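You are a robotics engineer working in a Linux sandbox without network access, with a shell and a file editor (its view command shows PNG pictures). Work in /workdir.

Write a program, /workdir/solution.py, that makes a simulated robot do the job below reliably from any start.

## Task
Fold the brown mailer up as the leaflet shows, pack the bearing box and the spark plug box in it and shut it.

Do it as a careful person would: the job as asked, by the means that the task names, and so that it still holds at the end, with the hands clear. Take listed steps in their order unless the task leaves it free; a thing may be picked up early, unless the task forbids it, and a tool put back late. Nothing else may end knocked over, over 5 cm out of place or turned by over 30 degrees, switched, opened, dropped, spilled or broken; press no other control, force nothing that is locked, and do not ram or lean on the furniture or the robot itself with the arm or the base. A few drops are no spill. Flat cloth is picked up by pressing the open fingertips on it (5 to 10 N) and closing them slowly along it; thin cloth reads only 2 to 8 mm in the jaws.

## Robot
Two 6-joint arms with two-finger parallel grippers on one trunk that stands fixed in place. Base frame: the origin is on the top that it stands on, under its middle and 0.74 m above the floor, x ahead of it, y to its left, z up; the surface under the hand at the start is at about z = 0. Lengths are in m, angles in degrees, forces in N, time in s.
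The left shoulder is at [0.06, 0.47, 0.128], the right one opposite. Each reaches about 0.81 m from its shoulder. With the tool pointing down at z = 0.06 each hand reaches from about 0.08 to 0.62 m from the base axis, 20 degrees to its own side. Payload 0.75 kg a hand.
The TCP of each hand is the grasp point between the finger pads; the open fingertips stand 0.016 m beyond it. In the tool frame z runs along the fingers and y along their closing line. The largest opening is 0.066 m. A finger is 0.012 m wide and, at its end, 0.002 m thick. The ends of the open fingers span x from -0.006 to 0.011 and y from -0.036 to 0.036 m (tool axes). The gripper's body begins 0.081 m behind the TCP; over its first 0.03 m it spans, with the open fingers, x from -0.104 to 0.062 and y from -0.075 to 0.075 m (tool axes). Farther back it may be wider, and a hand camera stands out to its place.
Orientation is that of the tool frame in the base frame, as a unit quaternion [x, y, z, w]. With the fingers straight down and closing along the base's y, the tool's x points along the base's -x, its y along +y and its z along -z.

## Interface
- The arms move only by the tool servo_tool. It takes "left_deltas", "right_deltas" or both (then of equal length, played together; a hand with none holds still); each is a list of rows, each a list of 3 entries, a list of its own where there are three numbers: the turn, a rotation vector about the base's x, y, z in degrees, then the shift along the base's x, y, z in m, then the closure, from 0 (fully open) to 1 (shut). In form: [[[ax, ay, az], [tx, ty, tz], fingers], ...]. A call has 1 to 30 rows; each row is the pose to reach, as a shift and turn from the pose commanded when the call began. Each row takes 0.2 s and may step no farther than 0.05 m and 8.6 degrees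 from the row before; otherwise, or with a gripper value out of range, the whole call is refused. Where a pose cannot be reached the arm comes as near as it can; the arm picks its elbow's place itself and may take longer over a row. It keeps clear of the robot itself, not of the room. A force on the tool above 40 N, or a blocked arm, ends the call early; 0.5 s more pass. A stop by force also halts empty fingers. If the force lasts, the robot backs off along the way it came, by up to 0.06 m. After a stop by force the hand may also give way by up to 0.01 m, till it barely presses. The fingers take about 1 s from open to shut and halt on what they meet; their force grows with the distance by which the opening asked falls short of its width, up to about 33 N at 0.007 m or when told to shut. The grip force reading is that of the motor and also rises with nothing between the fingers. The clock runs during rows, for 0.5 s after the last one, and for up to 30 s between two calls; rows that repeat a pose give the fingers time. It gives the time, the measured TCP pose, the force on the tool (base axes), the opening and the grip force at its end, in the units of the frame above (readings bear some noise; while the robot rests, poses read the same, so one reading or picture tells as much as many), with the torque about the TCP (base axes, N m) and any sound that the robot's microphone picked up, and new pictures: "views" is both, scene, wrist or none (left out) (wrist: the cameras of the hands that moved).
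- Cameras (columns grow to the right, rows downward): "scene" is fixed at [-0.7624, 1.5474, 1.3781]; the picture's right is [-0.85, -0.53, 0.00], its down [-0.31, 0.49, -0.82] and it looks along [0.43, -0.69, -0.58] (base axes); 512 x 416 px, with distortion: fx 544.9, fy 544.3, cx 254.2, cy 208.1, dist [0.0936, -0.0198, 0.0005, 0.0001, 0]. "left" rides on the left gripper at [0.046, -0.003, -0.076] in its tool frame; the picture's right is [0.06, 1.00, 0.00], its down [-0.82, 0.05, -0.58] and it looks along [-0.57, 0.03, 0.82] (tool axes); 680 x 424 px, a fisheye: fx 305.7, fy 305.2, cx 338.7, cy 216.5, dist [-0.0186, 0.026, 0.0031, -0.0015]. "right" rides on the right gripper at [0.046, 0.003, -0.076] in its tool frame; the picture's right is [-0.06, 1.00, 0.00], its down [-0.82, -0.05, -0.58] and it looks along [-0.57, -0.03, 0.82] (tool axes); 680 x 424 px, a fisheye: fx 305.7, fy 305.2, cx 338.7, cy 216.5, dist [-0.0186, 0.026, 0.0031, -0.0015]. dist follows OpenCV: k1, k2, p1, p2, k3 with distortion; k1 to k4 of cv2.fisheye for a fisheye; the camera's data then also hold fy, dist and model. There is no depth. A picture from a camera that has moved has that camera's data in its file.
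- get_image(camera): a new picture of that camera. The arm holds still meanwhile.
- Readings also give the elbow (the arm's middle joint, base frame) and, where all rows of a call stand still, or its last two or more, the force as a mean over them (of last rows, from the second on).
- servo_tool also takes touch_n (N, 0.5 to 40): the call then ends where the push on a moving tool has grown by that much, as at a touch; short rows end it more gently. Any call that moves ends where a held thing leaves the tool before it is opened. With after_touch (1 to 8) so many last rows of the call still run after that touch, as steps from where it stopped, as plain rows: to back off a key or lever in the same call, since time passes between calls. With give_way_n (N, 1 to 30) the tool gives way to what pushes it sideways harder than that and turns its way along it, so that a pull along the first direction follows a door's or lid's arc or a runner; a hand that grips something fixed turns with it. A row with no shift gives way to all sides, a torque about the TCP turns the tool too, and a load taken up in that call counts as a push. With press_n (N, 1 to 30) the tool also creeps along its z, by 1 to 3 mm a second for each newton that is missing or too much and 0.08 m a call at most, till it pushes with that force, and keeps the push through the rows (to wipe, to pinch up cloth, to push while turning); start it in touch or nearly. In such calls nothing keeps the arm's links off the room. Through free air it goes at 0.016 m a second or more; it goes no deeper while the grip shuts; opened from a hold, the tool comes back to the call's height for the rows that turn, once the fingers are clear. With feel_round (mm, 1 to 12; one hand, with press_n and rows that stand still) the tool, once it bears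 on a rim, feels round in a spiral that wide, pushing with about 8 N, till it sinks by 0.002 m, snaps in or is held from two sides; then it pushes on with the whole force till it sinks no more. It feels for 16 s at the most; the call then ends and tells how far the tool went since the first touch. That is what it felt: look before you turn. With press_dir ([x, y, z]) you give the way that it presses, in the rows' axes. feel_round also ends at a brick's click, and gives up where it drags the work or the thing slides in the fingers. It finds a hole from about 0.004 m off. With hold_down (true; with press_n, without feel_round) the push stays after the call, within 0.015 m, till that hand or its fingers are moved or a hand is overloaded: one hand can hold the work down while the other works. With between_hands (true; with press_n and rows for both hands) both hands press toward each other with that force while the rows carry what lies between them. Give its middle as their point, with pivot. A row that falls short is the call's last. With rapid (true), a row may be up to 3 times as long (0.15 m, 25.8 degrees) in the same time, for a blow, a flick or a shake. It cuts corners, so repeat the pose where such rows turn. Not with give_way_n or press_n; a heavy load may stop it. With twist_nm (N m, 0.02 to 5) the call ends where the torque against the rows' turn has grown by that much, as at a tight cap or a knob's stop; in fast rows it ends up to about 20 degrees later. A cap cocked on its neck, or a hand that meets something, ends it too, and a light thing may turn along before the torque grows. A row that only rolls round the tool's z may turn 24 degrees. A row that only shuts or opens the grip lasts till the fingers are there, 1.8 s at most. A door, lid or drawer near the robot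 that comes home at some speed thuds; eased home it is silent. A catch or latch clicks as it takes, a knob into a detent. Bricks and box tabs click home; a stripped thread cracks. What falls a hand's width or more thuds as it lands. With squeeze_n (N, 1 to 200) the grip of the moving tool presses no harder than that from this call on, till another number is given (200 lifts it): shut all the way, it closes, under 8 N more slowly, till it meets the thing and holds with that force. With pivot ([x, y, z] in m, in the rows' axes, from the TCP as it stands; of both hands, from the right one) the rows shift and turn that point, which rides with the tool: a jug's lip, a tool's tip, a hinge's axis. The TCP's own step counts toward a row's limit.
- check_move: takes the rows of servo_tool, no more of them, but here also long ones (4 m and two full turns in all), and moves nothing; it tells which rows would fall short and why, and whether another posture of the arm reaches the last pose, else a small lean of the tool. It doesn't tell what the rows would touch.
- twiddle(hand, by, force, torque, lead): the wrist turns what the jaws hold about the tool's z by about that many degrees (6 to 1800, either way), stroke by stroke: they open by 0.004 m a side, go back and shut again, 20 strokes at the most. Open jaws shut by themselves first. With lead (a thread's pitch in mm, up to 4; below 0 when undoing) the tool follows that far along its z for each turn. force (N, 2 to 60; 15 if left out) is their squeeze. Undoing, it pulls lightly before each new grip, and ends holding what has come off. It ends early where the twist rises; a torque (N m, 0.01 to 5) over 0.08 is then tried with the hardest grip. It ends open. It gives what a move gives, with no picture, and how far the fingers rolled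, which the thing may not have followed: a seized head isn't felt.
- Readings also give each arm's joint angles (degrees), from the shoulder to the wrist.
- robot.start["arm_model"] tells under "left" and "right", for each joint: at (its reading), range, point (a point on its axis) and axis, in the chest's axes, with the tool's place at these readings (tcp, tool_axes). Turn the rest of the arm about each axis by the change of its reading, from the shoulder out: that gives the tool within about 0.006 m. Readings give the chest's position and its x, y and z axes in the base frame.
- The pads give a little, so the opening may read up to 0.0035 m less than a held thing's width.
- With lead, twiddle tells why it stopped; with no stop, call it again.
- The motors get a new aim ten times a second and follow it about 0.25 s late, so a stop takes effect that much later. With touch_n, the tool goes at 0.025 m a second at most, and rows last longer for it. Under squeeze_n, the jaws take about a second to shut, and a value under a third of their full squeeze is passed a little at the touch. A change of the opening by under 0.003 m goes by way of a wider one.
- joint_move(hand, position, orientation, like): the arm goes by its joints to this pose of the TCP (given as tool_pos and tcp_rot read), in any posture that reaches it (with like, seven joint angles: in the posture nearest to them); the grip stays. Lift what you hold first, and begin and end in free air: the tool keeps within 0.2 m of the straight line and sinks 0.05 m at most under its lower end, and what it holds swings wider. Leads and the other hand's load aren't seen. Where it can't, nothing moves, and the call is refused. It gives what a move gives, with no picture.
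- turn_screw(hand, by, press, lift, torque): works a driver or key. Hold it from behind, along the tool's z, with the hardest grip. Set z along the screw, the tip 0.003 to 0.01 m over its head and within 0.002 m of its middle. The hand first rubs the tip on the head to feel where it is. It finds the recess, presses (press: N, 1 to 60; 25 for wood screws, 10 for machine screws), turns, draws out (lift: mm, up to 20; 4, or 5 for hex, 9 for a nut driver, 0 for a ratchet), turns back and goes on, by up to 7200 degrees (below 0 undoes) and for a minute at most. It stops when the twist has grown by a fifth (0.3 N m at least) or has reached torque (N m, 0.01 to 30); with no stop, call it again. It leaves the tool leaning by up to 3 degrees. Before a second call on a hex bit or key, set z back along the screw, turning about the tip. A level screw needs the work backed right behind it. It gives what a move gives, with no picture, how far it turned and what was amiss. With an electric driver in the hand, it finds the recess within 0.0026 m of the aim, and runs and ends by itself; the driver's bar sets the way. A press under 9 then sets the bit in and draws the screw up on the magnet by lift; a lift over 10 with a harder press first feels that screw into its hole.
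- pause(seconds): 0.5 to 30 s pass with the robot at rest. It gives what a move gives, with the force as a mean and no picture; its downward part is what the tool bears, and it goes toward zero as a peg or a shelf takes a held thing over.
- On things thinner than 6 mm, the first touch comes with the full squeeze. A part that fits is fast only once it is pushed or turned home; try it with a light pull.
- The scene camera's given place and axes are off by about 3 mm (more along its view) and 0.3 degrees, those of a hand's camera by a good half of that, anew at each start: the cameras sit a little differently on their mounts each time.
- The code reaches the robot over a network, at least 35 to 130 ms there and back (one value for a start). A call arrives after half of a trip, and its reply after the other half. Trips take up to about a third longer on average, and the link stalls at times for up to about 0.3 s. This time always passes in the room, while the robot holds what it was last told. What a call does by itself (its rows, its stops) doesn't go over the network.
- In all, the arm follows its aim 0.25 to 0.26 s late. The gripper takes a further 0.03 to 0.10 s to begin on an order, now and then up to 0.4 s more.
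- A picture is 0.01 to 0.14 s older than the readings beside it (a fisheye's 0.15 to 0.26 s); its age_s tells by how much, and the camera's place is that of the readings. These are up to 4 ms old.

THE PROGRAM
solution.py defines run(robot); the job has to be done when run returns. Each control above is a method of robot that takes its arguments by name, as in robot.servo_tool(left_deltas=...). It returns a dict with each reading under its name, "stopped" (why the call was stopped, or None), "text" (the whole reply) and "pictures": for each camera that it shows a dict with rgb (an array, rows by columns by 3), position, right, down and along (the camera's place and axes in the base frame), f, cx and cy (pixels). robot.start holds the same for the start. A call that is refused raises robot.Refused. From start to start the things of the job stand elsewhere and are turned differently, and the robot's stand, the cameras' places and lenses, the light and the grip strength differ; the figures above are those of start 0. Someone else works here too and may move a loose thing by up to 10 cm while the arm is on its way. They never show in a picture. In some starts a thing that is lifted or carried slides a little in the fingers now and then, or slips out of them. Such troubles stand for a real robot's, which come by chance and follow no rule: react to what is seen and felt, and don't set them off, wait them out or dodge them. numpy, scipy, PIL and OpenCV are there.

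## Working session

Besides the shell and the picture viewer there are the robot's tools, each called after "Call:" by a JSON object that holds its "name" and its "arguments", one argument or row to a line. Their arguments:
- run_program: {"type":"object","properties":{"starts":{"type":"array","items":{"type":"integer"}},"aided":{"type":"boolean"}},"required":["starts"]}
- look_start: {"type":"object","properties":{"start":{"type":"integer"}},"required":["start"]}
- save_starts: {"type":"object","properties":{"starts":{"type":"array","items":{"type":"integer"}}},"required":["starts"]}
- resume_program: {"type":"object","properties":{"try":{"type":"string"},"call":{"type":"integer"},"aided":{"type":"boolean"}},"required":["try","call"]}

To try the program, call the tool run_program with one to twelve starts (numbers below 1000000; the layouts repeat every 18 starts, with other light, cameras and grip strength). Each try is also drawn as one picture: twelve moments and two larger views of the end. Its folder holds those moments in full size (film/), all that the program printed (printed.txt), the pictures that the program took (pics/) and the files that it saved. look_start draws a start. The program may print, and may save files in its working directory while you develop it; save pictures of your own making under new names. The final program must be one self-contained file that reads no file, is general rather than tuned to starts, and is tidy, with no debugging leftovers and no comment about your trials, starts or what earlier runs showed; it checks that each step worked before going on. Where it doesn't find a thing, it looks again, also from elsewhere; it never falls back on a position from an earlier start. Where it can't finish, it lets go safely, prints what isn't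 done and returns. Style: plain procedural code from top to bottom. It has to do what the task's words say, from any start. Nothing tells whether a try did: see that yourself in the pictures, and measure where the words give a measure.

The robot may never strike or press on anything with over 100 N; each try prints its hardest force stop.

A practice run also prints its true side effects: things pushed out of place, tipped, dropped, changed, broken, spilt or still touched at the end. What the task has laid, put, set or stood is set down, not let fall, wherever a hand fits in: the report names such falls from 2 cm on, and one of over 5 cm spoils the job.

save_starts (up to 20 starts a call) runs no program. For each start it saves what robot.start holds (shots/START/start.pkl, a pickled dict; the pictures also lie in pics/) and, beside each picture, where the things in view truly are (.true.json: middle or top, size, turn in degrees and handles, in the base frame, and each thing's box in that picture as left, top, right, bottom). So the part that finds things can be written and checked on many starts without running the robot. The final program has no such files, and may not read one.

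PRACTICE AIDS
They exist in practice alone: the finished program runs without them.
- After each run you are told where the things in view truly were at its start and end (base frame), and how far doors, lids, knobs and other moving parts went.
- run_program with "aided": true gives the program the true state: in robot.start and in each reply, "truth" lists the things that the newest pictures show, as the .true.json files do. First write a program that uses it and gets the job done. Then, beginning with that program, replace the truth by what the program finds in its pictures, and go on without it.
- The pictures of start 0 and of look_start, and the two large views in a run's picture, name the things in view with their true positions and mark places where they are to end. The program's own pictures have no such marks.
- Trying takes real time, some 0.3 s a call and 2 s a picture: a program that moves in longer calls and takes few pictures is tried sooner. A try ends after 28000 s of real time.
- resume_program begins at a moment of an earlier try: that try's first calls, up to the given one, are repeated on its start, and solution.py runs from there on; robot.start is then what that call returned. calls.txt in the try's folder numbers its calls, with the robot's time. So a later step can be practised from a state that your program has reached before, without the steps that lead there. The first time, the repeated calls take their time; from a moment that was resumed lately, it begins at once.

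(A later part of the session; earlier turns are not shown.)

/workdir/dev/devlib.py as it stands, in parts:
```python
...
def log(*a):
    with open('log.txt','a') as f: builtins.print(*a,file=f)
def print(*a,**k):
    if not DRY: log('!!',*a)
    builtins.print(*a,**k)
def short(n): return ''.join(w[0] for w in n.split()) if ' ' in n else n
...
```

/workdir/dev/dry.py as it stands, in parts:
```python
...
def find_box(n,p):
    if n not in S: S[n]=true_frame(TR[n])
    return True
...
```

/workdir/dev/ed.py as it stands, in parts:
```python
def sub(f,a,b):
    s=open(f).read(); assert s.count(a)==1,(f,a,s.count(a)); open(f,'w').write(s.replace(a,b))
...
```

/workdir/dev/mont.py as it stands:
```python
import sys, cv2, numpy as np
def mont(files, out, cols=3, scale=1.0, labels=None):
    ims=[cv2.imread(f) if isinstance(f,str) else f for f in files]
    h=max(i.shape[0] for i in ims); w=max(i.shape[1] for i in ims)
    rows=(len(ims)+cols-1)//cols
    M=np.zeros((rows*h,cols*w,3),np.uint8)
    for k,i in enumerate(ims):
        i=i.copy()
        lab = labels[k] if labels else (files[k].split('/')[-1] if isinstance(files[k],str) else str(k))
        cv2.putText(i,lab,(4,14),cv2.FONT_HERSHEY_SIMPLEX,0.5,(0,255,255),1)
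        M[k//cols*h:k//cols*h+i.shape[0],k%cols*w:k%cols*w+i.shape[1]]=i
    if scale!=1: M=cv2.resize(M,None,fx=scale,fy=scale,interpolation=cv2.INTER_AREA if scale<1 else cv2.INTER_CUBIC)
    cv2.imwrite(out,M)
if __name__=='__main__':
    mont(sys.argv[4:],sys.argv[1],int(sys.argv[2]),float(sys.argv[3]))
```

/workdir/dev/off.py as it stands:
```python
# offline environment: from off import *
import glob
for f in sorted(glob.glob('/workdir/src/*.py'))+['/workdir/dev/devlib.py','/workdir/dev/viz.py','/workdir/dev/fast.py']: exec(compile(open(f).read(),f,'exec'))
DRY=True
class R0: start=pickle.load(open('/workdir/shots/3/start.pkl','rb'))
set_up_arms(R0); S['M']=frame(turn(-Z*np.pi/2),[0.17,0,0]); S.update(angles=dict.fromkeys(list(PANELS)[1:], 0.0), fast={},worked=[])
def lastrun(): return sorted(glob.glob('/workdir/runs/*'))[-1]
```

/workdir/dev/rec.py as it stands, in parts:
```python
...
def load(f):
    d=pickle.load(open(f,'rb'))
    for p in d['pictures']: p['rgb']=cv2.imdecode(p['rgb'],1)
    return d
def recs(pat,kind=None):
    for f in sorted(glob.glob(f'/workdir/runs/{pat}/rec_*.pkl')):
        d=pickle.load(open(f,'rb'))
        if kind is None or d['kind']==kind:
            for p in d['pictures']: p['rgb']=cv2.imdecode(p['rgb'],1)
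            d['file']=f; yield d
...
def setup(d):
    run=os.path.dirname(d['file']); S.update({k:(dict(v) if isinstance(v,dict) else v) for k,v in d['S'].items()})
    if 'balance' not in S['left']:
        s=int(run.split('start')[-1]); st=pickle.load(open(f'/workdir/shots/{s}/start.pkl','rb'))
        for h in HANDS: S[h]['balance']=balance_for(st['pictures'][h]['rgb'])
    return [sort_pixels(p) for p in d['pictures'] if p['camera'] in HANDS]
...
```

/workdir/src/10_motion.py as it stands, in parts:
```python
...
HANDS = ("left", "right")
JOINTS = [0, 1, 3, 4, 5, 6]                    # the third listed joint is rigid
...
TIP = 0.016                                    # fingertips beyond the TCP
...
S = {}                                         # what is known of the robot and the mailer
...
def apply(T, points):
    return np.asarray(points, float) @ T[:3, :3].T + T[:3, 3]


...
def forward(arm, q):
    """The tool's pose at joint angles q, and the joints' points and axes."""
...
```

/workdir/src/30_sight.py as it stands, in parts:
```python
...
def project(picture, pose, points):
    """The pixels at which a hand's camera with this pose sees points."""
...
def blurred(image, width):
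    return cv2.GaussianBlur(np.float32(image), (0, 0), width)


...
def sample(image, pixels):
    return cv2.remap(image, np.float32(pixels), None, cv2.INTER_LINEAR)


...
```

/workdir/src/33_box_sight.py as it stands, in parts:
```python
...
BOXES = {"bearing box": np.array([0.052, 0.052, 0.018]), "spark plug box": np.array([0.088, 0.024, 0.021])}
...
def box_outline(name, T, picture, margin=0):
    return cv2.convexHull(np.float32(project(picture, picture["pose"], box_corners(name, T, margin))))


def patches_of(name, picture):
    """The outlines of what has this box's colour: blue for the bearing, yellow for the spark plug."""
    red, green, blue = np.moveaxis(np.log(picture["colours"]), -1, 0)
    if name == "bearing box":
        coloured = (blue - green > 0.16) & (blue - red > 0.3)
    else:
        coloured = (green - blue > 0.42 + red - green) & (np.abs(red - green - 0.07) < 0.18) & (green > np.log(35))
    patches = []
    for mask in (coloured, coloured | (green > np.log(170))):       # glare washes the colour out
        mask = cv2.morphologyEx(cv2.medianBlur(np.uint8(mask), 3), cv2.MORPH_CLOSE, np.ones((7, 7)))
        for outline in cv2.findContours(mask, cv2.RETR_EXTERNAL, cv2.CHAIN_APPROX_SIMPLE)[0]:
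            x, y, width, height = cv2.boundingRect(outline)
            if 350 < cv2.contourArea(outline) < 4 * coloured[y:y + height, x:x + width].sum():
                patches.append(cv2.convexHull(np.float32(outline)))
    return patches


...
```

View /workdir/runs/080_start53/film.png

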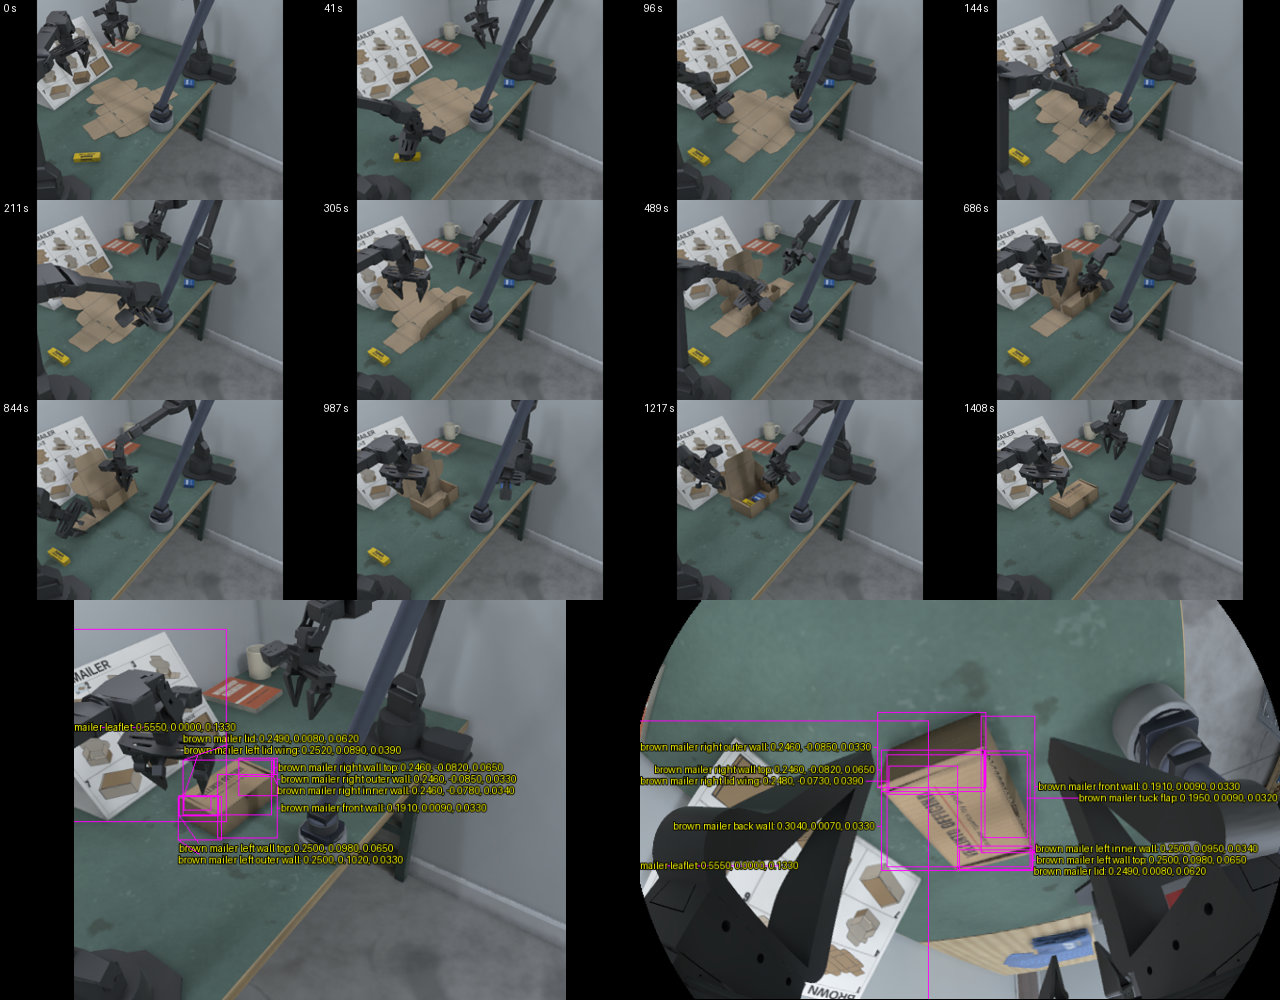

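```bash
cd /workdir && for s in 45 51 52 53; do echo == $s; sed -n '/> pack/,/> fold the right lid wing/p' runs/080_start$s/log.txt | cut -c1-190; done; echo == 42; sed -n '1,/> turn the/p' runs/080_start42/log.txt | cut -c1-190
```

```text
== 45
> pack the bearing box pack ck 390
    look_at_box bb 392 (200,-375,102) e(5,-0,-0) [0.96, 0.96]
    look_at_box bb 402 (221,-359,102) e(5,-0,-0) [0.96, 0.96]
    look_at_box bb 404 (221,-359,102) e(5,0,-0) [0.96, 0.96]
    look_at_box bb 417 (246,-21,-2) e(-2,-0,-1) [0.86, 0.86]
  pack n=420 t=1010 (251,2,-91) e(0,4,0.2) [2% 312/330] 
> pack the spark plug box pack ck 420
    look_at_box spb 422 (264,357,109) e(5,-1,-0) [0.94, 0.94]
    look_at_box spb 434 (244,38,-1) e(-8,-1,0) [0.56, 0.85]
  pack n=437 t=1050 (251,2,-91) e(0,4,0.3) [2% 315/332] 
> pack the spark plug box pack ck 437
    look_at_box spb 439 NOT FOUND [0.46, 0.77]
    find_boxes spb 442 NOT FOUND [0.28, 0.28, 0.76, 0.76]
    find_boxes spb 446 (254,45,-1) e(2,6,0) [0.59, 0.59, 0.77, 0.88]
    look_at_box spb 448 (242,39,-1) e(-10,-0,-0) [0.52, 0.82]
    look_at_box spb 450 NOT FOUND [0.41, 0.78]
    find_boxes spb 454 NOT FOUND [0.29, 0.29, 0.74, 0.63]
    find_boxes spb 458 (254,46,-2) e(2,7,-1) [0.6, 0.6, 0.76, 0.86]
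    look_at_box spb 460 (245,38,-1) e(-7,-1,-0) [0.55, 0.85]
    look_at_box spb 462 (244,39,-1) e(-8,-0,-0) [0.46, 0.83]
    look_at_box spb 473 NOT FOUND [0.46, 0.78]
  pack n=476 t=1127 (252,2,-91) e(0,3,-0.3) [2% 305/332] 
> fold the right lid wing bend_wing ck 476
== 51
> pack the bearing box pack ck 437
    look_at_box bb 439 (126,354,53) e(8,2,1) [0.96, 0.96]
    look_at_box bb 449 (155,300,52) e(8,1,0) [0.95, 0.96]
    look_at_box bb 451 (155,300,52) e(8,1,0) [0.95, 0.96]
    look_at_box bb 463 (254,30,2) e(9,1,1) [0.97, 0.97]
  pack n=466 t=1107 (252,6,-89) e(-0,7,-0.0) [1% 323/333] 
> pack the spark plug box pack ck 466
    look_at_box spb 468 (207,-345,0) e(4,1,0) [0.94, 0.94]
    474  stopped in row 2 (right hand): the held thing left the tool; the commanded pose is now the measured one
!! pack the spark plug box: stopped in row 2 (right hand): the held thing left the tool; the commanded pose is now the measured one
  carry_out n=483 t=1142 (252,7,-89) e(-0,7,-0.0) [2% 317/326] 
> pack the spark plug box pack ck 483
    look_at_box spb 485 (234,-270,108) e(5,2,0) [0.95, 0.95]
    look_at_box spb 487 (235,-272,108) e(6,0,0) [0.94, 0.95]
    look_at_box spb 499 NOT FOUND [0.8, 0.8]
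  pack n=502 t=1184 (252,6,-89) e(-0,7,0.0) [2% 325/335] 
> fold the right lid wing bend_wing ck 502
== 52
> pack the bearing box pack ck 423
    look_at_box bb 425 (245,345,165) e(-0,-3,0) [0.97, 0.97]
    look_at_box bb 440 (254,26,-0) e(0,-3,-0) [0.98, 0.98]
  pack n=443 t=1050 (252,2,-90) e(3,-1,-0.2) [2% 317/326] 
> pack the spark plug box pack ck 443
    look_at_box spb 445 (209,-345,0) e(-0,-3,0) [0.94, 0.94]
    448  stopped in row 5 (right hand): the force on the tool changed by as much as was asked; the commanded pose now l
!! pack the spark plug box: stopped in row 5 (right hand): the force on the tool changed by as much as was asked; the commanded pose now lies on the row's line, as far along as the tool got
  carry_out n=457 t=1073 (252,2,-90) e(3,-1,-0.2) [2% 314/323] 
> pack the spark plug box pack ck 457
    look_at_box spb 459 (259,-312,0) e(-0,-2,0) [0.89, 0.89]
    look_at_box spb 461 (258,-313,0) e(-1,-3,0) [0.94, 0.94]
    look_at_box spb 474 NOT FOUND [0.79, 0.79]
  pack n=477 t=1118 (252,2,-90) e(3,-1,-0.2) [2% 318/328] 
> fold the right lid wing bend_wing ck 477
== 53
> pack the bearing box pack ck 402
    look_at_box bb 404 (48,-315,27) e(7,-2,0) [0.95, 0.95]
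    look_at_box bb 406 (49,-315,27) e(8,-2,0) [0.95, 0.95]
    look_at_box bb 415 (45,-275,27) e(8,-3,0) [0.95, 0.95]
    look_at_box bb 417 (45,-274,27) e(8,-2,-0) [0.96, 0.96]
    look_at_box bb 429 (255,-17,-1) e(8,-2,0) [0.76, 0.98]
  pack n=432 t=1025 (255,5,-91) e(2,8,0.3) [2% 338/349] 
> pack the spark plug box pack ck 432
    look_at_box spb 434 (209,345,1) e(8,-3,1) [0.94, 0.94]
    439  stopped in row 10 (left hand): the held thing left the tool; the commanded pose is now the measured one
!! pack the spark plug box: stopped in row 10 (left hand): the held thing left the tool; the commanded pose is now the measured one
  carry_out n=448 t=1055 (254,5,-91) e(2,7,0.3) [2% 343/352] 
> pack the spark plug box pack ck 448
    look_at_box spb 450 (221,347,2) e(9,-2,0) [0.94, 0.94]
    look_at_box spb 452 (221,347,2) e(9,-2,0) [0.94, 0.94]
    look_at_box spb 465 (254,40,-1) e(8,-3,0) [0.57, 0.97]
  pack n=468 t=1100 (255,5,-91) e(2,8,0.2) [2% 339/352] 
> fold the right lid wing bend_wing ck 468
== 42
    find_boxes bb 18 (92,332,154) e(4,-1,0) [0.95, 0.95]
    find_boxes spb 18 (184,-265,100) e(4,-1,-1) [0.97, 0.97]
> move the spark plug box aside put_aside ck 18
    look_at_box spb 20 (185,-265,101) e(5,-1,-0) [0.93, 0.93]
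!! move the spark plug box aside: the spark plug box is not between the fingers
  carry_out n=32 t=56 (176,-4,59) e(2,-4,0.2) [2% 312/314] 
> move the spark plug box aside put_aside ck 32
    look_at_box spb 34 (99,-296,96) e(4,-1,-0) [0.94, 0.94]
    look_at_box spb 36 (99,-296,95) e(4,-1,-1) [0.93, 0.93]
    look_at_box spb 47 (209,-346,0) e(3,-1,0) [0.93, 0.93]
> turn the blank round place ck 47
```

```bash
cd /workdir/dev && export OMP_NUM_THREADS=1 && cat > t50.py <<'EOF'
from off import *
np.set_printoptions(precision=0,suppress=True,linewidth=200)
for run in sys.argv[1:]:
    run=sorted(glob.glob(f'/workdir/runs/{run}*'))[-1]; A,arms=pickle.load(open(run+'/all.pkl','rb'))
    idx=[i for i,a in enumerate(A) if a[1]!='get_image' and a[5]['stopped'] and 'passed its limit' in a[5]['stopped']]
    for i in idx:
        for n,k,names,goals,M,r in A[i-2:i+1]:
            if k=='get_image': continue
            who=[x for x in names if x.split(':')[0] not in('play','move','travel','wait','g')][:2]
            print(run[-7:],n,*who,(r['stopped'] or '')[:40])
            for h in HANDS:
                q=np.radians(r[h+'_joint angles'])[JOINTS]; T=forward(arms[h],q+arms[h]['offset'])[0]
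                print('    ',h[0],1000*apply(T,[0.00275,0,TIP]),'F',np.array(r[h+'_contact_force']),'q',np.degrees(q),'elbow',1000*np.array(r[h+'_elbow']))
EOF
python3 t50.py 080_start38 080_start40 080_start43 075_start23 075_start32
```

```text
start38 61 go:1106 slide_blank:1110 
     l [293.  63.   3.] F [-5.  7.  6.] q [  57.   24.   98.   10.   47. -140.] elbow [156. 320. 377.]
     r [  46. -189.    3.] F [ -1. -10.   9.] q [ 94.  -5. 142.  -2.  33. -94.] elbow [  58. -439.  432.]
start38 62 go:1106 slide_blank:1111 
     l [233. 128.   3.] F [ 10. -10.   6.] q [  60.   11.  120.   10.   38. -138.] elbow [117. 370. 411.]
     r [ 181. -222.    2.] F [-11.  -8.  11.] q [  59.   -5.  142.   11.   35. -139.] elbow [  76. -443.  432.]
start38 63 go:1106 slide_blank:1111 stopped in row 14 (right hand): the forc
     l [165. 141.   4.] F [-4.  7.  2.] q [  70.    5.  129.    7.   34. -126.] elbow [ 88. 391. 422.]
     r [ 279. -190.   -1.] F [4. 6. 1.] q [  47.    9.  124.   13.   41. -152.] elbow [ 132. -394.  415.]
start40 49 go:1106 slide_blank:1110 
     l [ 58. 189.   3.] F [ 1.  9. 11.] q [ 90.  -5. 141.   2.  33. -97.] elbow [ 60. 436. 432.]
     r [296. -72.   5.] F [ 0. -0. 13.] q [  57.   24.  100.    6.   47. -137.] elbow [ 155. -322.  378.]
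start40 50 go:1106 slide_blank:1111 
     l [189. 223.   1.] F [-6.  8.  2.] q [  57.   -4.  140.   14.   36. -140.] elbow [ 82. 436. 431.]
     r [ 228. -129.    4.] F [9. 9. 8.] q [  62.   11.  121.    6.   38. -133.] elbow [ 114. -369.  412.]
start40 51 go:1106 slide_blank:1111 stopped in row 6 (left hand): the force 
     l [222. 215.   1.] F [ 3. -3. -1.] q [  52.    1.  135.   15.   38. -146.] elbow [ 99. 421. 427.]
     r [ 204. -137.    6.] F [-6. -9. -0.] q [  65.    8.  124.    5.   37. -129.] elbow [ 103. -379.  417.]
start43 167 fold_ear:1271 logged:1797 
     l [253.  30.   3.] F [ 2. -4. 20.] q [ 71.  21. 108. -23.  32. -94.] elbow [112. 317. 388.]
     r [ 348. -176.   59.] F [-8. -3. -1.] q [ 20.  15. 119.  70.  61. 157.] elbow [ 188. -424.  402.]
start43 168 fold_ear:1272 logged:1797 
     l [253.  29.   3.] F [ 2. -4. 20.] q [ 71.  21. 108. -23.  32. -94.] elbow [112. 317. 388.]
     r [ 335. -123.   17.] F [ 1. -1. -0.] q [ 28.  23. 118.  79.  54. 152.] elbow [ 210. -389.  382.]
start43 169 fold_ear:1273 logged:1797 stopped in row 19 (left hand): the force
     l [255.  33.   4.] F [-2.  4.  0.] q [ 71.  20. 108. -23.  32. -94.] elbow [112. 318. 388.]
     r [277. -93.  20.] F [3. 5. 1.] q [ 46.  12. 136. 120.  31. 128.] elbow [ 144. -384.  409.]
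start23 63 go:1089 slide_blank:1093 
     l [ 40. 182.   3.] F [-1.  5.  9.] q [ 93.  -4. 140.   2.  34. -97.] elbow [ 58. 434. 432.]
     r [294. -62.   3.] F [ -7. -11.   6.] q [  58.   24.   98.    8.   47. -137.] elbow [ 154. -319.  377.]
start23 64 go:1089 slide_blank:1094 
     l [182. 222.   3.] F [-11.   6.  12.] q [  57.   -6.  142.   16.   36. -144.] elbow [ 76. 446. 433.]
     r [ 231. -127.    3.] F [10. 11.  5.] q [  61.   11.  121.    8.   38. -134.] elbow [ 115. -370.  412.]
start23 65 go:1089 slide_blank:1094 stopped in row 14 (left hand): the force
     l [276. 191.  -0.] F [ 4. -4. -0.] q [  45.    8.  125.   17.   43. -156.] elbow [131. 398. 417.]
     r [ 166. -141.    3.] F [-2.  1.  3.] q [  71.    5.  129.    6.   34. -123.] elbow [  87. -391.  422.]
start32 64 go:1089 slide_blank:1093 
     l [293.  72.   4.] F [-4.  8. 10.] q [  58.   24.  100.    8.   45. -141.] elbow [152. 322. 379.]
     r [  51. -186.    2.] F [-0. -8. 11.] q [ 92.  -4. 141.  -1.  34. -95.] elbow [  59. -432.  432.]
start32 65 go:1089 slide_blank:1094 
     l [231. 128.   4.] F [  9. -10.   6.] q [  62.   11.  120.    8.   37. -138.] elbow [115. 367. 411.]
     r [ 181. -224.    1.] F [-14.  -9.   8.] q [  58.   -5.  142.   12.   37. -140.] elbow [  79. -440.  432.]
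start32 66 go:1089 slide_blank:1094 stopped in row 4 (right hand): the force
     l [220. 132.   5.] F [-5.  8. -1.] q [  63.   10.  122.    7.   36. -136.] elbow [110. 372. 414.]
     r [ 194. -221.    1.] F [ 1. -1. -0.] q [  56.   -3.  140.   13.   38. -143.] elbow [  85. -434.  431.]
```

```bash
cd /workdir && ls; ls dev | tr '\n' ' '; find . -iname "*leaf*" | head; cat dev/t43.py; cat dev/off.py | head -40
```

```text
__pycache__
dev
old
pics
runs
shots
solution.py
src
start0
view
__pycache__ aided.py avg.png b.sh c.py cal3.pkl cal_exp.py cam.py close_exp.py dd.py devlib.py dry.py ed.py exp.py fast.py flat.py front_exp.py k.py kin.py l.sh main.py mont.py off.py p.sh prise_exp.py rec.py shut_exp.py side_exp.py spy.py sum.sh t1.py t10.py t11.py t12.py t13.py t14.py t15.py t16.py t17.py t18.py t19.py t2.py t20.py t21.py t22.py t23.py t24.py t25.py t26.py t27.py t28.py t29.py t3.py t30.py t31.py t32.py t33.py t34.py t35.py t36.py t37.py t38.py t39.py t4.py t40.py t41.py t42.py t43.py t44.py t45.py t46.py t47.py t48.py t49.py t5.py t50.py t6.py t7.py t8.py t9.py viz.py from rec import *
for d in recs(sys.argv[1],'box'):
    if d['call']<int(sys.argv[2]): continue
    pics=setup(d); name=d['args'][0]; S.pop(name,None); ok=find_box(name,pics); t=d['truth'].get(name); e=''
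    if ok:
        T=S[name]; e=f"e({(T[0,3]-t['centre'][0])*1000:.0f},{(T[1,3]-t['centre'][1])*1000:.0f},{(np.degrees(np.arctan2(T[1,0],T[0,0]))-t['yaw']+45)%90-45:.0f})"
    print(d['file'].split('/')[-2][4:],d['call'],d['tag'],short(name),e or 'NO',sorted([round(float(f[1]),2) for f in S['found'] if f[1]>0.5])[::-1])
# offline environment: from off import *
import glob
for f in sorted(glob.glob('/workdir/src/*.py'))+['/workdir/dev/devlib.py','/workdir/dev/viz.py','/workdir/dev/fast.py']: exec(compile(open(f).read(),f,'exec'))
DRY=True
class R0: start=pickle.load(open('/workdir/shots/3/start.pkl','rb'))
set_up_arms(R0); S['M']=frame(turn(-Z*np.pi/2),[0.17,0,0]); S.update(angles=dict.fromkeys(list(PANELS)[1:], 0.0), fast={},worked=[])
def lastrun(): return sorted(glob.glob('/workdir/runs/*'))[-1]
```

```bash
cd /workdir && ls -t view | tail -30 | tr '\n' ' '; ls pics | head; ls runs | head -5; ls runs/001*/pics | head -20
```

```text
a.png c.png b.png 002_start7
003_start3
004_start3
005_start6
006_start7ls: cannot access 'runs/001*/pics': No such file or directory
```

```bash
cd /workdir && ls runs/002_start7 runs/002_start7/pics runs/003_start3/pics runs/004_start3/pics | head -60; ls start0/pics
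```

```text
runs/002_start7:
pics

runs/002_start7/pics:
000_left.json
000_left.png
000_right.json
000_right.png
000_scene.json
000_scene.png

runs/003_start3/pics:
000_left.json
000_left.png
000_right.json
000_right.png
000_scene.json
000_scene.png
002_right.json
002_right.png
003_right.json
003_right.png
004_right.json
004_right.png
006_right.json
006_right.png
007_right.json
007_right.png
008_right.json
008_right.png
009_right.json
009_right.png
009_scene.json
009_scene.png
010_left.json
010_left.png

runs/004_start3/pics:
000_left.json
000_left.png
000_right.json
000_right.png
000_scene.json
000_scene.png
002_right.json
002_right.png
004_right.json
004_right.png
005_right.json
005_right.png
007_right.json
007_right.png
008_right.json
008_right.png
009_right.json
009_right.png
011_right.json
011_right.png
012_right.json
012_right.png
000_left.json
000_left.png
000_right.json
000_right.png
000_scene.json
000_scene.png
```

```bash
cd /workdir && python3 dev/mont.py view/a.png 4 0.5 runs/003_start3/pics/00[2-9]_right.png runs/004_start3/pics/00[2-9]_right.png
```

```text
(no output)
```

View /workdir/view/a.png

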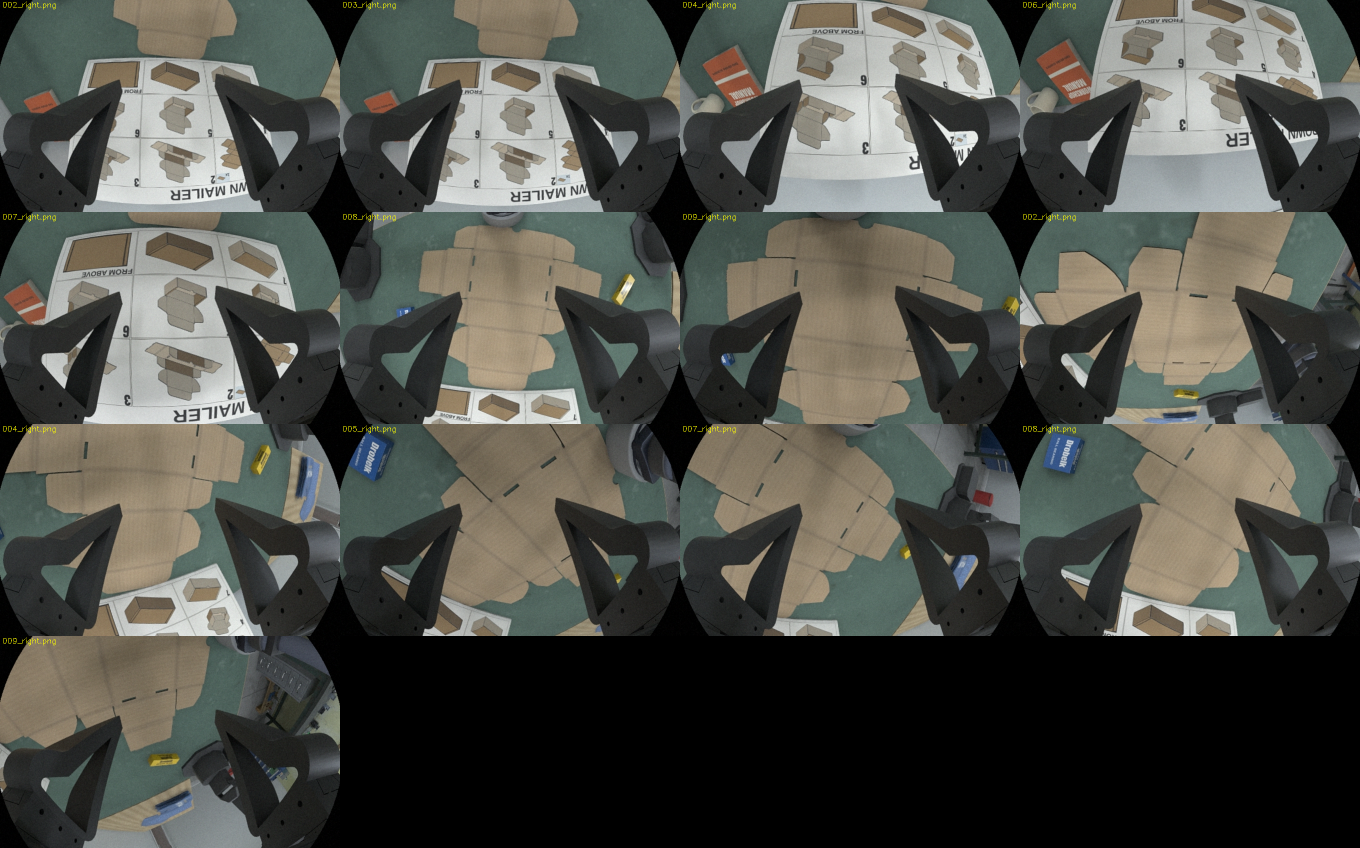

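```bash
cd /workdir && python3 -c "
import cv2,numpy as np
ims=[cv2.resize(cv2.rotate(cv2.imread(f'runs/003_start3/pics/{n}_right.png'),cv2.ROTATE_180)[y0:y1,110:600],None,fx=2,fy=2,interpolation=cv2.INTER_CUBIC) for n,y0,y1 in (('007',0,400),('004',40,424))]
cv2.imwrite('view/a.png',np.vstack(ims))"
```

```text
(no output)
```

View /workdir/view/a.png

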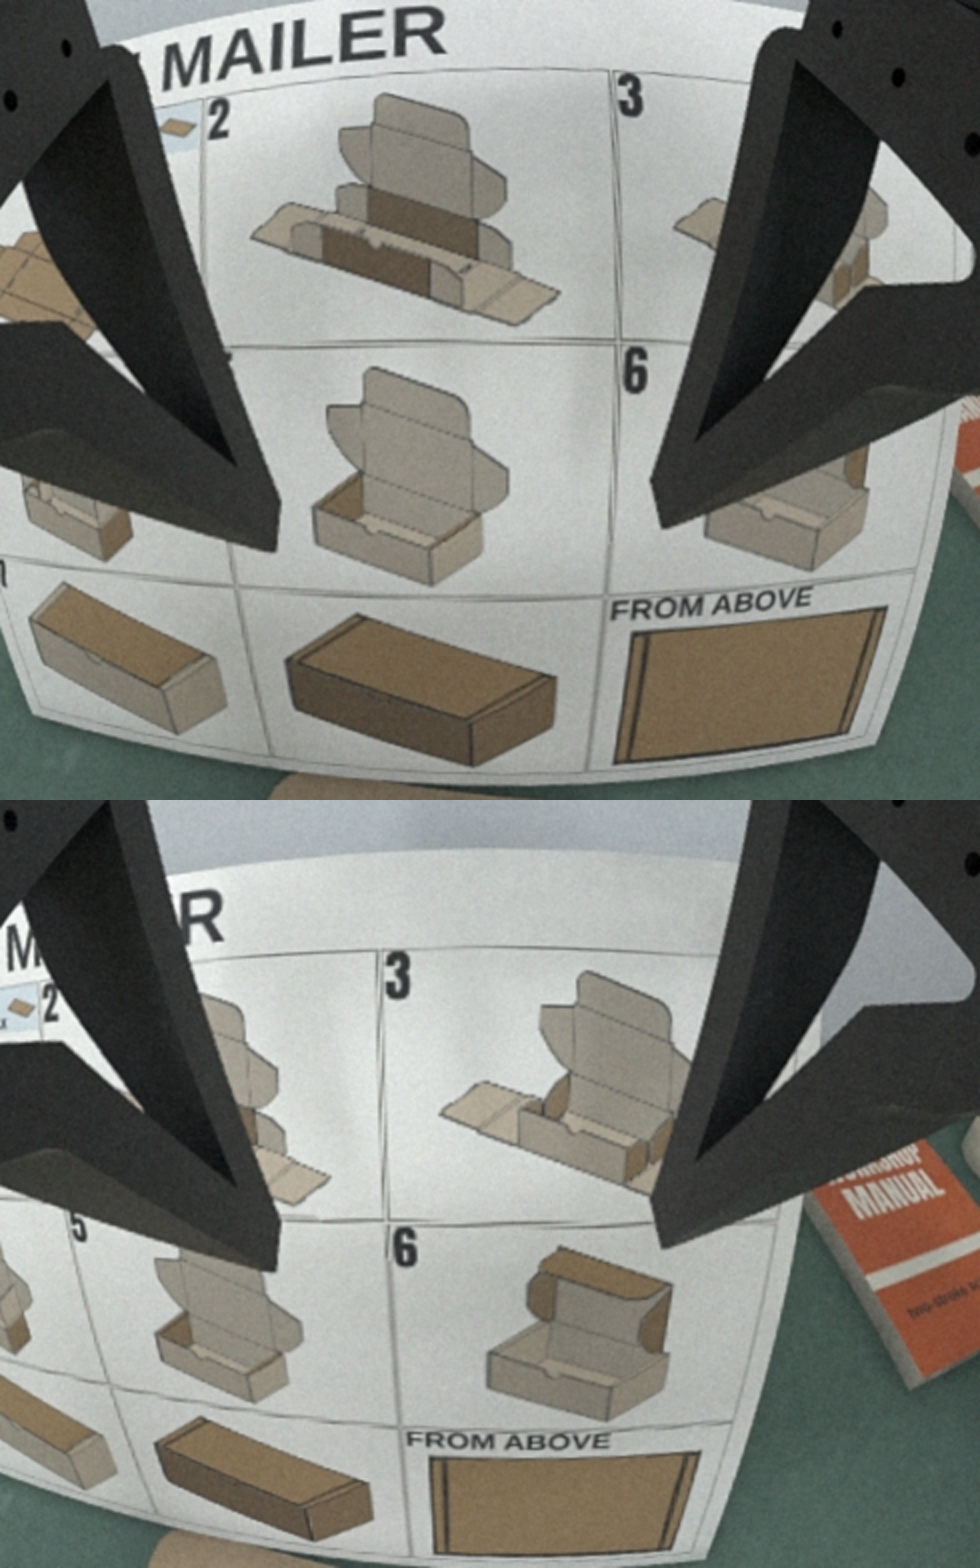

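```bash
cd /workdir && ls runs/080_start45/pics | grep -E "^43[3-9]|^44[0-9]" | grep png | tr '\n' ' '; python3 dev/mont.py view/a.png 2 0.8 runs/080_start45/pics/434_left.png runs/080_start45/pics/439_left.png runs/080_start37/pics/452_*.png runs/080_start45/pics/417_*.png; cat dev/rec.py; cat dev/ed.py
```

```text
440_left.png 441_right.png 443_right.png from off import *
def load(f):
    d=pickle.load(open(f,'rb'))
    for p in d['pictures']: p['rgb']=cv2.imdecode(p['rgb'],1)
    return d
def recs(pat,kind=None):
    for f in sorted(glob.glob(f'/workdir/runs/{pat}/rec_*.pkl')):
        d=pickle.load(open(f,'rb'))
        if kind is None or d['kind']==kind:
            for p in d['pictures']: p['rgb']=cv2.imdecode(p['rgb'],1)
            d['file']=f; yield d
def tstate(d):
    TRUTH.clear(); TRUTH.update(d['truth']); return true_frame(TRUTH['brown mailer']),{**d['S']['angles'],**true_angles()}
def setup(d):
    run=os.path.dirname(d['file']); S.update({k:(dict(v) if isinstance(v,dict) else v) for k,v in d['S'].items()})
    if 'balance' not in S['left']:
        s=int(run.split('start')[-1]); st=pickle.load(open(f'/workdir/shots/{s}/start.pkl','rb'))
        for h in HANDS: S[h]['balance']=balance_for(st['pictures'][h]['rgb'])
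    return [sort_pixels(p) for p in d['pictures'] if p['camera'] in HANDS]
def overlay(p,frames,cam,reach=4,sc=1):
    e=match_edges(p,frames,cam,reach); im=cv2.resize(np.uint8(np.clip(p['colours'][...,::-1]*1.1,0,255)),None,fx=sc,fy=sc,interpolation=cv2.INTER_CUBIC)
    for px,t,o,a in zip(e['pixels'],e['trust'],e['off'],e['alone']):
        cv2.circle(im,tuple(np.int32(((px+.5)*sc-.5)*8)),int(5+3*sc),((0,255,0) if a else (255,255,0)) if t and abs(o)<1.5 else (0,0,255) if t else (255,0,255),-1,cv2.LINE_AA,3)
    return im
def sub(f,a,b):
    s=open(f).read(); assert s.count(a)==1,(f,a,s.count(a)); open(f,'w').write(s.replace(a,b))
def between(f,a,b,new):
    s=open(f).read(); i=s.index(a); j=s.index(b,i) if b else len(s); open(f,'w').write(s[:i]+new+s[j:])
J='/workdir/src/50_job.py'; H='/workdir/src/40_hands.py'; L='/workdir/src/35_look.py'; V='/workdir/src/32_mailer_sight.py'; MO='/workdir/src/10_motion.py'; B='/workdir/src/33_box_sight.py'; P='/workdir/src/30_sight.py'[ WARN:0@0.008] global loadsave.cpp:275 findDecoder imread_('runs/080_start45/pics/434_left.png'): can't open/read file: check file path/integrity
[ WARN:0@0.008] global loadsave.cpp:275 findDecoder imread_('runs/080_start45/pics/439_left.png'): can't open/read file: check file path/integrity
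[ WARN:0@0.008] global loadsave.cpp:275 findDecoder imread_('runs/080_start37/pics/452_*.png'): can't open/read file: check file path/integrity
Traceback (most recent call last):
  File "/workdir/dev/mont.py", line 15, in <module>
    mont(sys.argv[4:],sys.argv[1],int(sys.argv[2]),float(sys.argv[3]))
    ~~~~^^^^^^^^^^^^^^^^^^^^^^^^^^^^^^^^^^^^^^^^^^^^^^^^^^^^^^^^^^^^^^
  File "/workdir/dev/mont.py", line 4, in mont
    h=max(i.shape[0] for i in ims); w=max(i.shape[1] for i in ims)
  File "/workdir/dev/mont.py", line 4, in <genexpr>
    h=max(i.shape[0] for i in ims); w=max(i.shape[1] for i in ims)
          ^^^^^^^
AttributeError: 'NoneType' object has no attribute 'shape'
```

View /workdir/view/a.png

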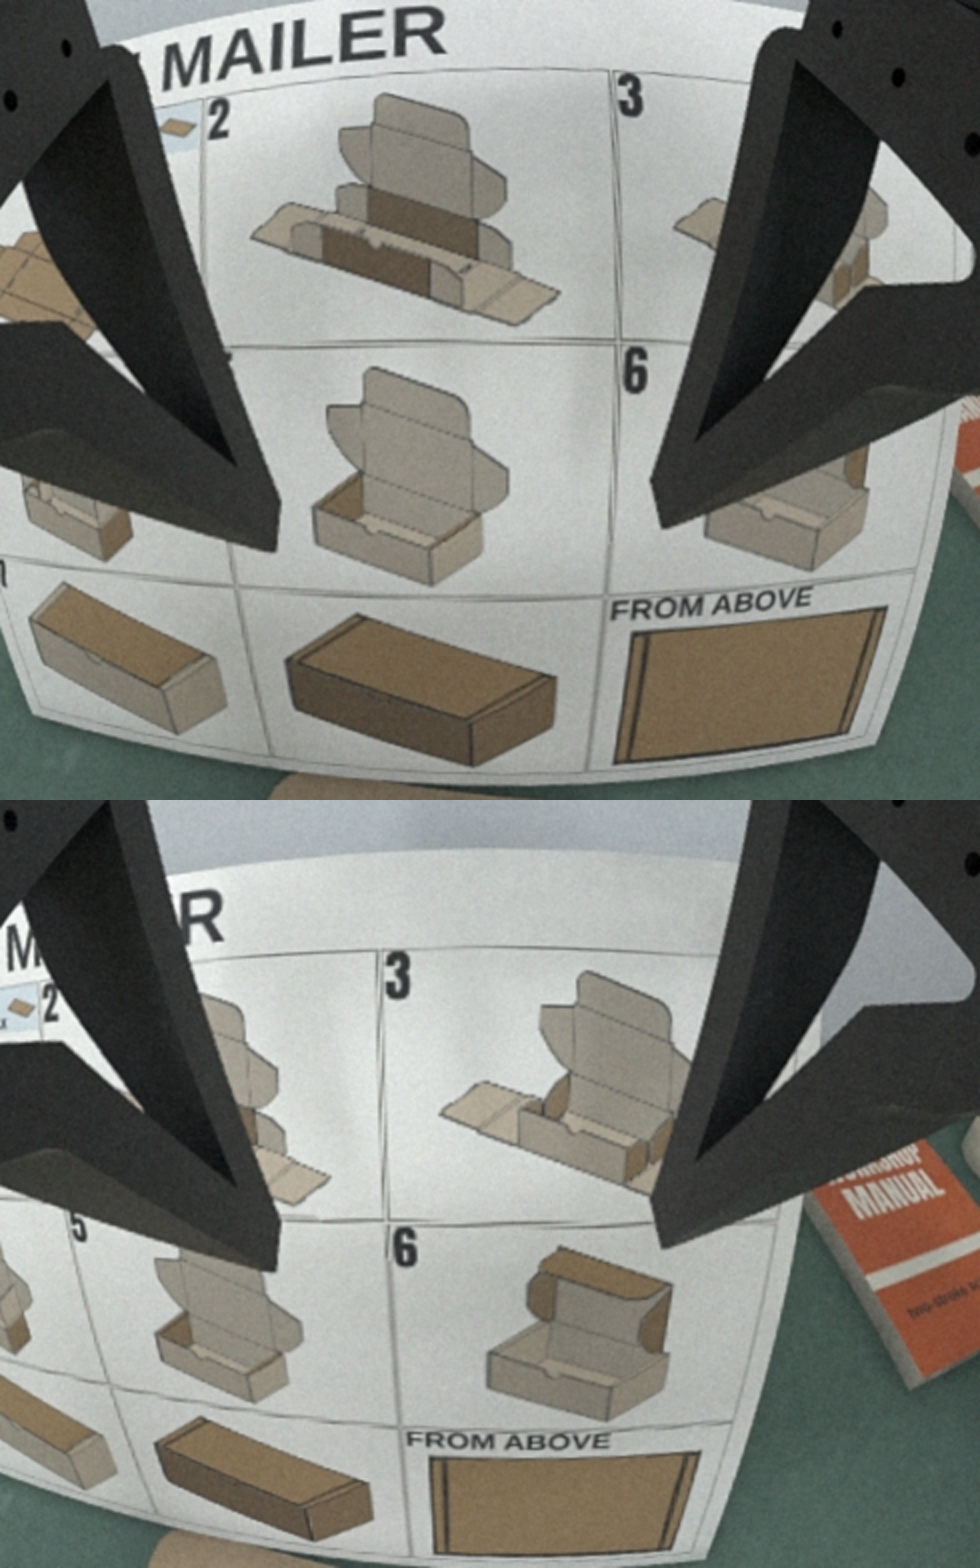

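```bash
cd /workdir/dev && export OMP_NUM_THREADS=1 && cat > t51.py <<'EOF'
from rec import *
ims=[]
for pat,calls in (('080_start45',(434,417)),('080_start37',(452,)),('080_start40',(480,)),('080_start47',(496,)),('080_start53',(465,))):
    for d in recs(pat,'box'):
        if d['call'] not in calls: continue
        p=setup(d)[0]; name=d['args'][0]; im=np.uint8(np.clip(p['colours'][...,::-1]*1.3,0,255))
        for patch in patches_of(name,p): cv2.polylines(im,[np.int32(patch)],True,(0,0,255),1)
        cv2.polylines(im,[np.int32(box_outline(name,S[name],p))],True,(0,255,0),1)
        ims.append(cv2.resize(im[20:260,200:480],None,fx=1.5,fy=1.5))
cv2.imwrite('/workdir/view/a.png',np.vstack([np.hstack(ims[:3]),np.hstack(ims[3:6])]))
EOF
python3 t51.py
```

```text
(no output)
```

View /workdir/view/a.png

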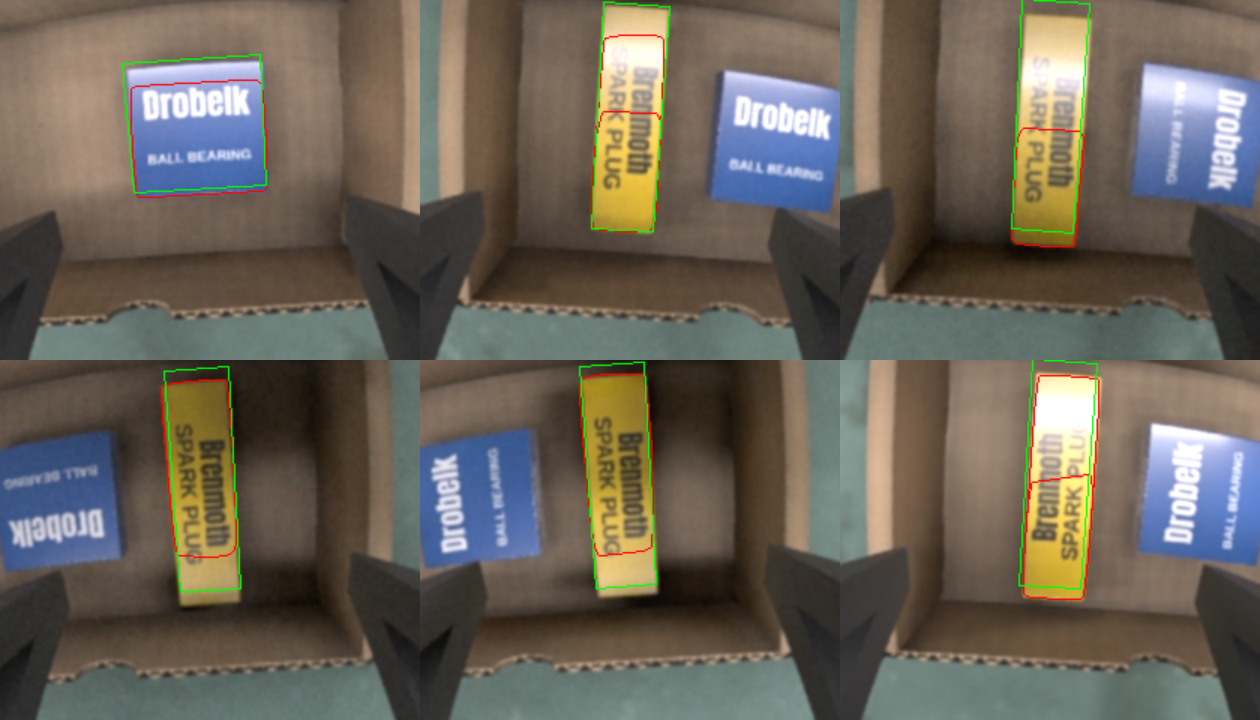

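```bash
cd /workdir/dev && export OMP_NUM_THREADS=1 && cat > t52.py <<'EOF'
from rec import *
np.set_printoptions(precision=2,suppress=True,linewidth=220)
for pat,calls in (('080_start45',(434,417)),('080_start37',(452,)),('080_start40',(480,)),('080_start47',(496,)),('080_start53',(465,))):
    for d in recs(pat,'box'):
        if d['call'] not in calls: continue
        p=setup(d)[0]; name=d['args'][0]; T=S[name]; h=BOXES[name]
        pts=apply(T,[(x*h[0],0.4*h[1],h[2]) for x in np.linspace(-.45,.4,8)]+[(x,h[1]/2+0.012,0) for x in (-.03,0,.03)])
        c=np.log(sample(blurred(p['colours'],1.5),project(p,p['pose'],pts)[None])[0]); 
        print(pat,d['call'],'\n r-g',c[:,0]-c[:,1],'\n g-b',c[:,1]-c[:,2],'\n g  ',np.exp(c[:,1]).round())
EOF
python3 t52.py
```

```text
080_start45 417 
 r-g [-0.36 -0.34 -0.27 -0.24 -0.17 -0.09 -0.06 -0.02  0.16  0.16  0.16] 
 g-b [-0.47 -0.47 -0.42 -0.41 -0.36 -0.29 -0.25 -0.17  0.15  0.16  0.17] 
 g   [ 80.  82.  90.  94. 104. 120. 132. 161.  86. 109. 108.]
080_start45 434 
 r-g [0.18 0.18 0.18 0.18 0.16 0.13 0.09 0.13 0.16 0.16 0.16] 
 g-b [0.93 0.99 0.9  0.78 0.53 0.3  0.09 0.28 0.17 0.16 0.13] 
 g   [108. 136. 138. 158. 158. 169. 200. 152.  65.  81.  77.]
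080_start37 452 
 r-g [0.18 0.18 0.17 0.16 0.14 0.09 0.12 0.15 0.14 0.15 0.14] 
 g-b [0.96 0.85 0.76 0.64 0.39 0.11 0.24 0.41 0.16 0.15 0.14] 
 g   [ 88. 114. 132. 148. 159. 194. 158. 135.  63.  83.  85.]
080_start40 480 
 r-g [0.14 0.14 0.16 0.18 0.18 0.17 0.18 0.17 0.15 0.15 0.16] 
 g-b [0.39 0.51 0.73 1.07 1.1  1.03 1.06 1.08 0.13 0.14 0.2 ] 
 g   [133. 122. 119. 121. 103.  90.  88.  87.  71.  64.  42.]
080_start47 496 
 r-g [0.14 0.15 0.16 0.17 0.18 0.18 0.18 0.19 0.14 0.15 0.19] 
 g-b [0.4  0.56 0.82 1.03 1.11 1.13 1.17 1.49 0.13 0.15 0.22] 
 g   [154. 147. 151. 133. 114. 117. 109. 108.  81.  64.  42.]
080_start53 465 
 r-g [0.18 0.18 0.17 0.15 0.14 0.12 0.08 0.13 0.16 0.16 0.15] 
 g-b [0.95 0.89 0.79 0.59 0.45 0.27 0.12 0.27 0.15 0.15 0.15] 
 g   [112. 125. 148. 165. 169. 179. 198. 159.  79.  97.  96.]
```

```bash
cd /workdir/dev && export OMP_NUM_THREADS=1 && cat > t53.py <<'EOF'
from rec import *
import time
rows=[]
for pat in sys.argv[1:]:
  for d in recs(pat,'box'):
    pics=setup(d); name=d['args'][0]; S.pop(name,None); t0=time.time(); ok=find_box(name,pics); t=d['truth'].get(name); e=np.zeros(3)
    if ok and t: T=S[name]; e=np.array([(T[0,3]-t['centre'][0])*1000,(T[1,3]-t['centre'][1])*1000,(np.degrees(np.arctan2(T[1,0],T[0,0]))-t['yaw']+45)%90-45])
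    sc=max([f[1] for f in S['found']],default=0); rows.append((d['file'].split('/')[-2],d['call'],d['tag'],short(name),ok,e,sc,time.time()-t0))
med={r:np.median([x[5] for x in rows if x[0]==r and x[4]],axis=0) for r in {x[0] for x in rows}}
for r in rows:
    if (r[4] and (np.abs(r[5]-med[r[0]]).max()>4.5 or r[6]<0.88)) or (not r[4] and (r[2]=='look_at_box' or r[6]>0.6)): print(r[0][2:],*r[1:5],(r[5]-med[r[0]]).round(),round(r[6],2))
print(len(rows),sum(r[4] for r in rows),'time',np.mean([r[7] for r in rows]).round(2),max(r[7] for r in rows))
EOF
python3 - <<'EOF'
from ed import *
sub(B,"""    for mask in (coloured, coloured | (green > np.log(170))):       # glare washes the colour out
        mask = cv2.morphologyEx(cv2.medianBlur(np.uint8(mask), 3), cv2.MORPH_CLOSE, np.ones((7, 7)))
""","""    for glare in (np.inf, 170, 140, 115):       # what is brighter than this may have had its colour washed out
        mask = np.uint8(coloured | (green > np.log(glare)))
        mask = cv2.morphologyEx(cv2.medianBlur(mask, 3), cv2.MORPH_CLOSE, np.ones((7, 7)))
""")
EOF
python3 t53.py '080_*' & python3 t53.py '075_*' '074_*' '079_*' > /tmp/o2; wait; cat /tmp/o2
```

```text
0_start36 22 find_box spb True [-4.  2.  8.] 0.93
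0_start40 19 find_box bb False [ 1. -1.  0.] 0.71
0_start43 18 find_box spb False [-2.  4. -0.] 0.69
0_start45 442 find_box spb False [-3.  1.  0.] 0.76
0_start45 446 find_box spb True [-16.  -3.  -1.] 0.88
0_start45 454 find_box spb False [-3.  1.  0.] 0.74
0_start45 458 find_box spb True [-15.  -3.  -0.] 0.87
0_start49 36 find_box spb True [-5. -0.  0.] 0.93
0_start49 459 find_box spb True [-5. -0. -1.] 0.94
142 135 time 0.02 0.06621098518371582
5_start23 15 find_box spb True [-4. -0. -0.] 0.8
5_start23 497 find_box spb False [-2. -0.  1.] 0.71
5_start23 504 find_box spb False [-2. -0.  1.] 0.74
5_start23 507 find_box spb False [-2. -0.  1.] 0.68
5_start23 514 find_box spb True [7. 8. 8.] 0.8
5_start25 15 find_box bb True [ 5. -1.  1.] 0.98
5_start25 15 find_box spb False [-1.  5.  0.] 0.73
5_start25 416 find_box bb True [5. 0. 1.] 0.96
5_start25 431 find_box bb True [ 5. -0.  0.] 0.96
5_start25 433 find_box bb True [ 5. -0.  1.] 0.96
5_start29 508 find_box spb True [-13.   3.   3.] 0.88
5_start31 451 find_box spb False [-3.  2.  1.] 0.73
5_start31 455 find_box spb True [  1. -11.   1.] 0.94
5_start32 19 find_box spb True [ 5. -2.  1.] 0.96
5_start32 21 find_box bb True [-5.  1.  0.] 0.94
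5_start32 34 find_box bb True [-6. -1. -0.] 0.95
5_start32 36 find_box spb True [ 4. -5. -0.] 0.95
5_start32 38 find_box spb True [ 4. -5. -0.] 0.94
5_start32 470 find_box bb True [-6. -1. -0.] 0.95
5_start32 507 find_box spb False [-1. -1. -1.] 0.71
5_start32 511 find_box spb True [-10.   7.   4.] 0.88
4_start0 434 find_box bb True [ 3. -5.  0.] 0.95
4_start0 459 find_box spb True [-1. 10. -2.] 0.88
4_start0 462 find_box spb True [2. 8. 1.] 0.84
4_start12 439 find_box bb False [-4.  1.  0.] 0.6
4_start12 443 find_box bb True [ 5. -4.  1.] 0.93
4_start12 469 find_box spb True [-11.  -0.  -4.] 0.87
4_start12 472 find_box spb True [ 5. 10.  6.] 0.8
4_start12 479 find_box spb False [-4.  1.  0.] 0.75
4_start17 15 find_box bb True [-3. -1.  0.] 0.86
4_start17 439 find_box bb False [-9.  2. -0.] 0.66
4_start17 470 find_box spb True [-9.  2.  0.] 0.84
4_start3 425 find_box bb False [-1. -2. -0.] 0.64
4_start3 429 find_box bb True [ 4. -7. -0.] 0.95
4_start3 450 find_box spb False [-1. -2. -0.] 0.66
4_start3 454 find_box spb True [-8. -2. -1.] 0.88
4_start3 457 find_box spb True [5. 6. 1.] 0.89
9_start25 18 find_box bb True [ 6. -1. -0.] 0.97
9_start25 18 find_box spb False [0. 5. 0.] 0.73
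197 170 time 0.03 0.07268404960632324
```

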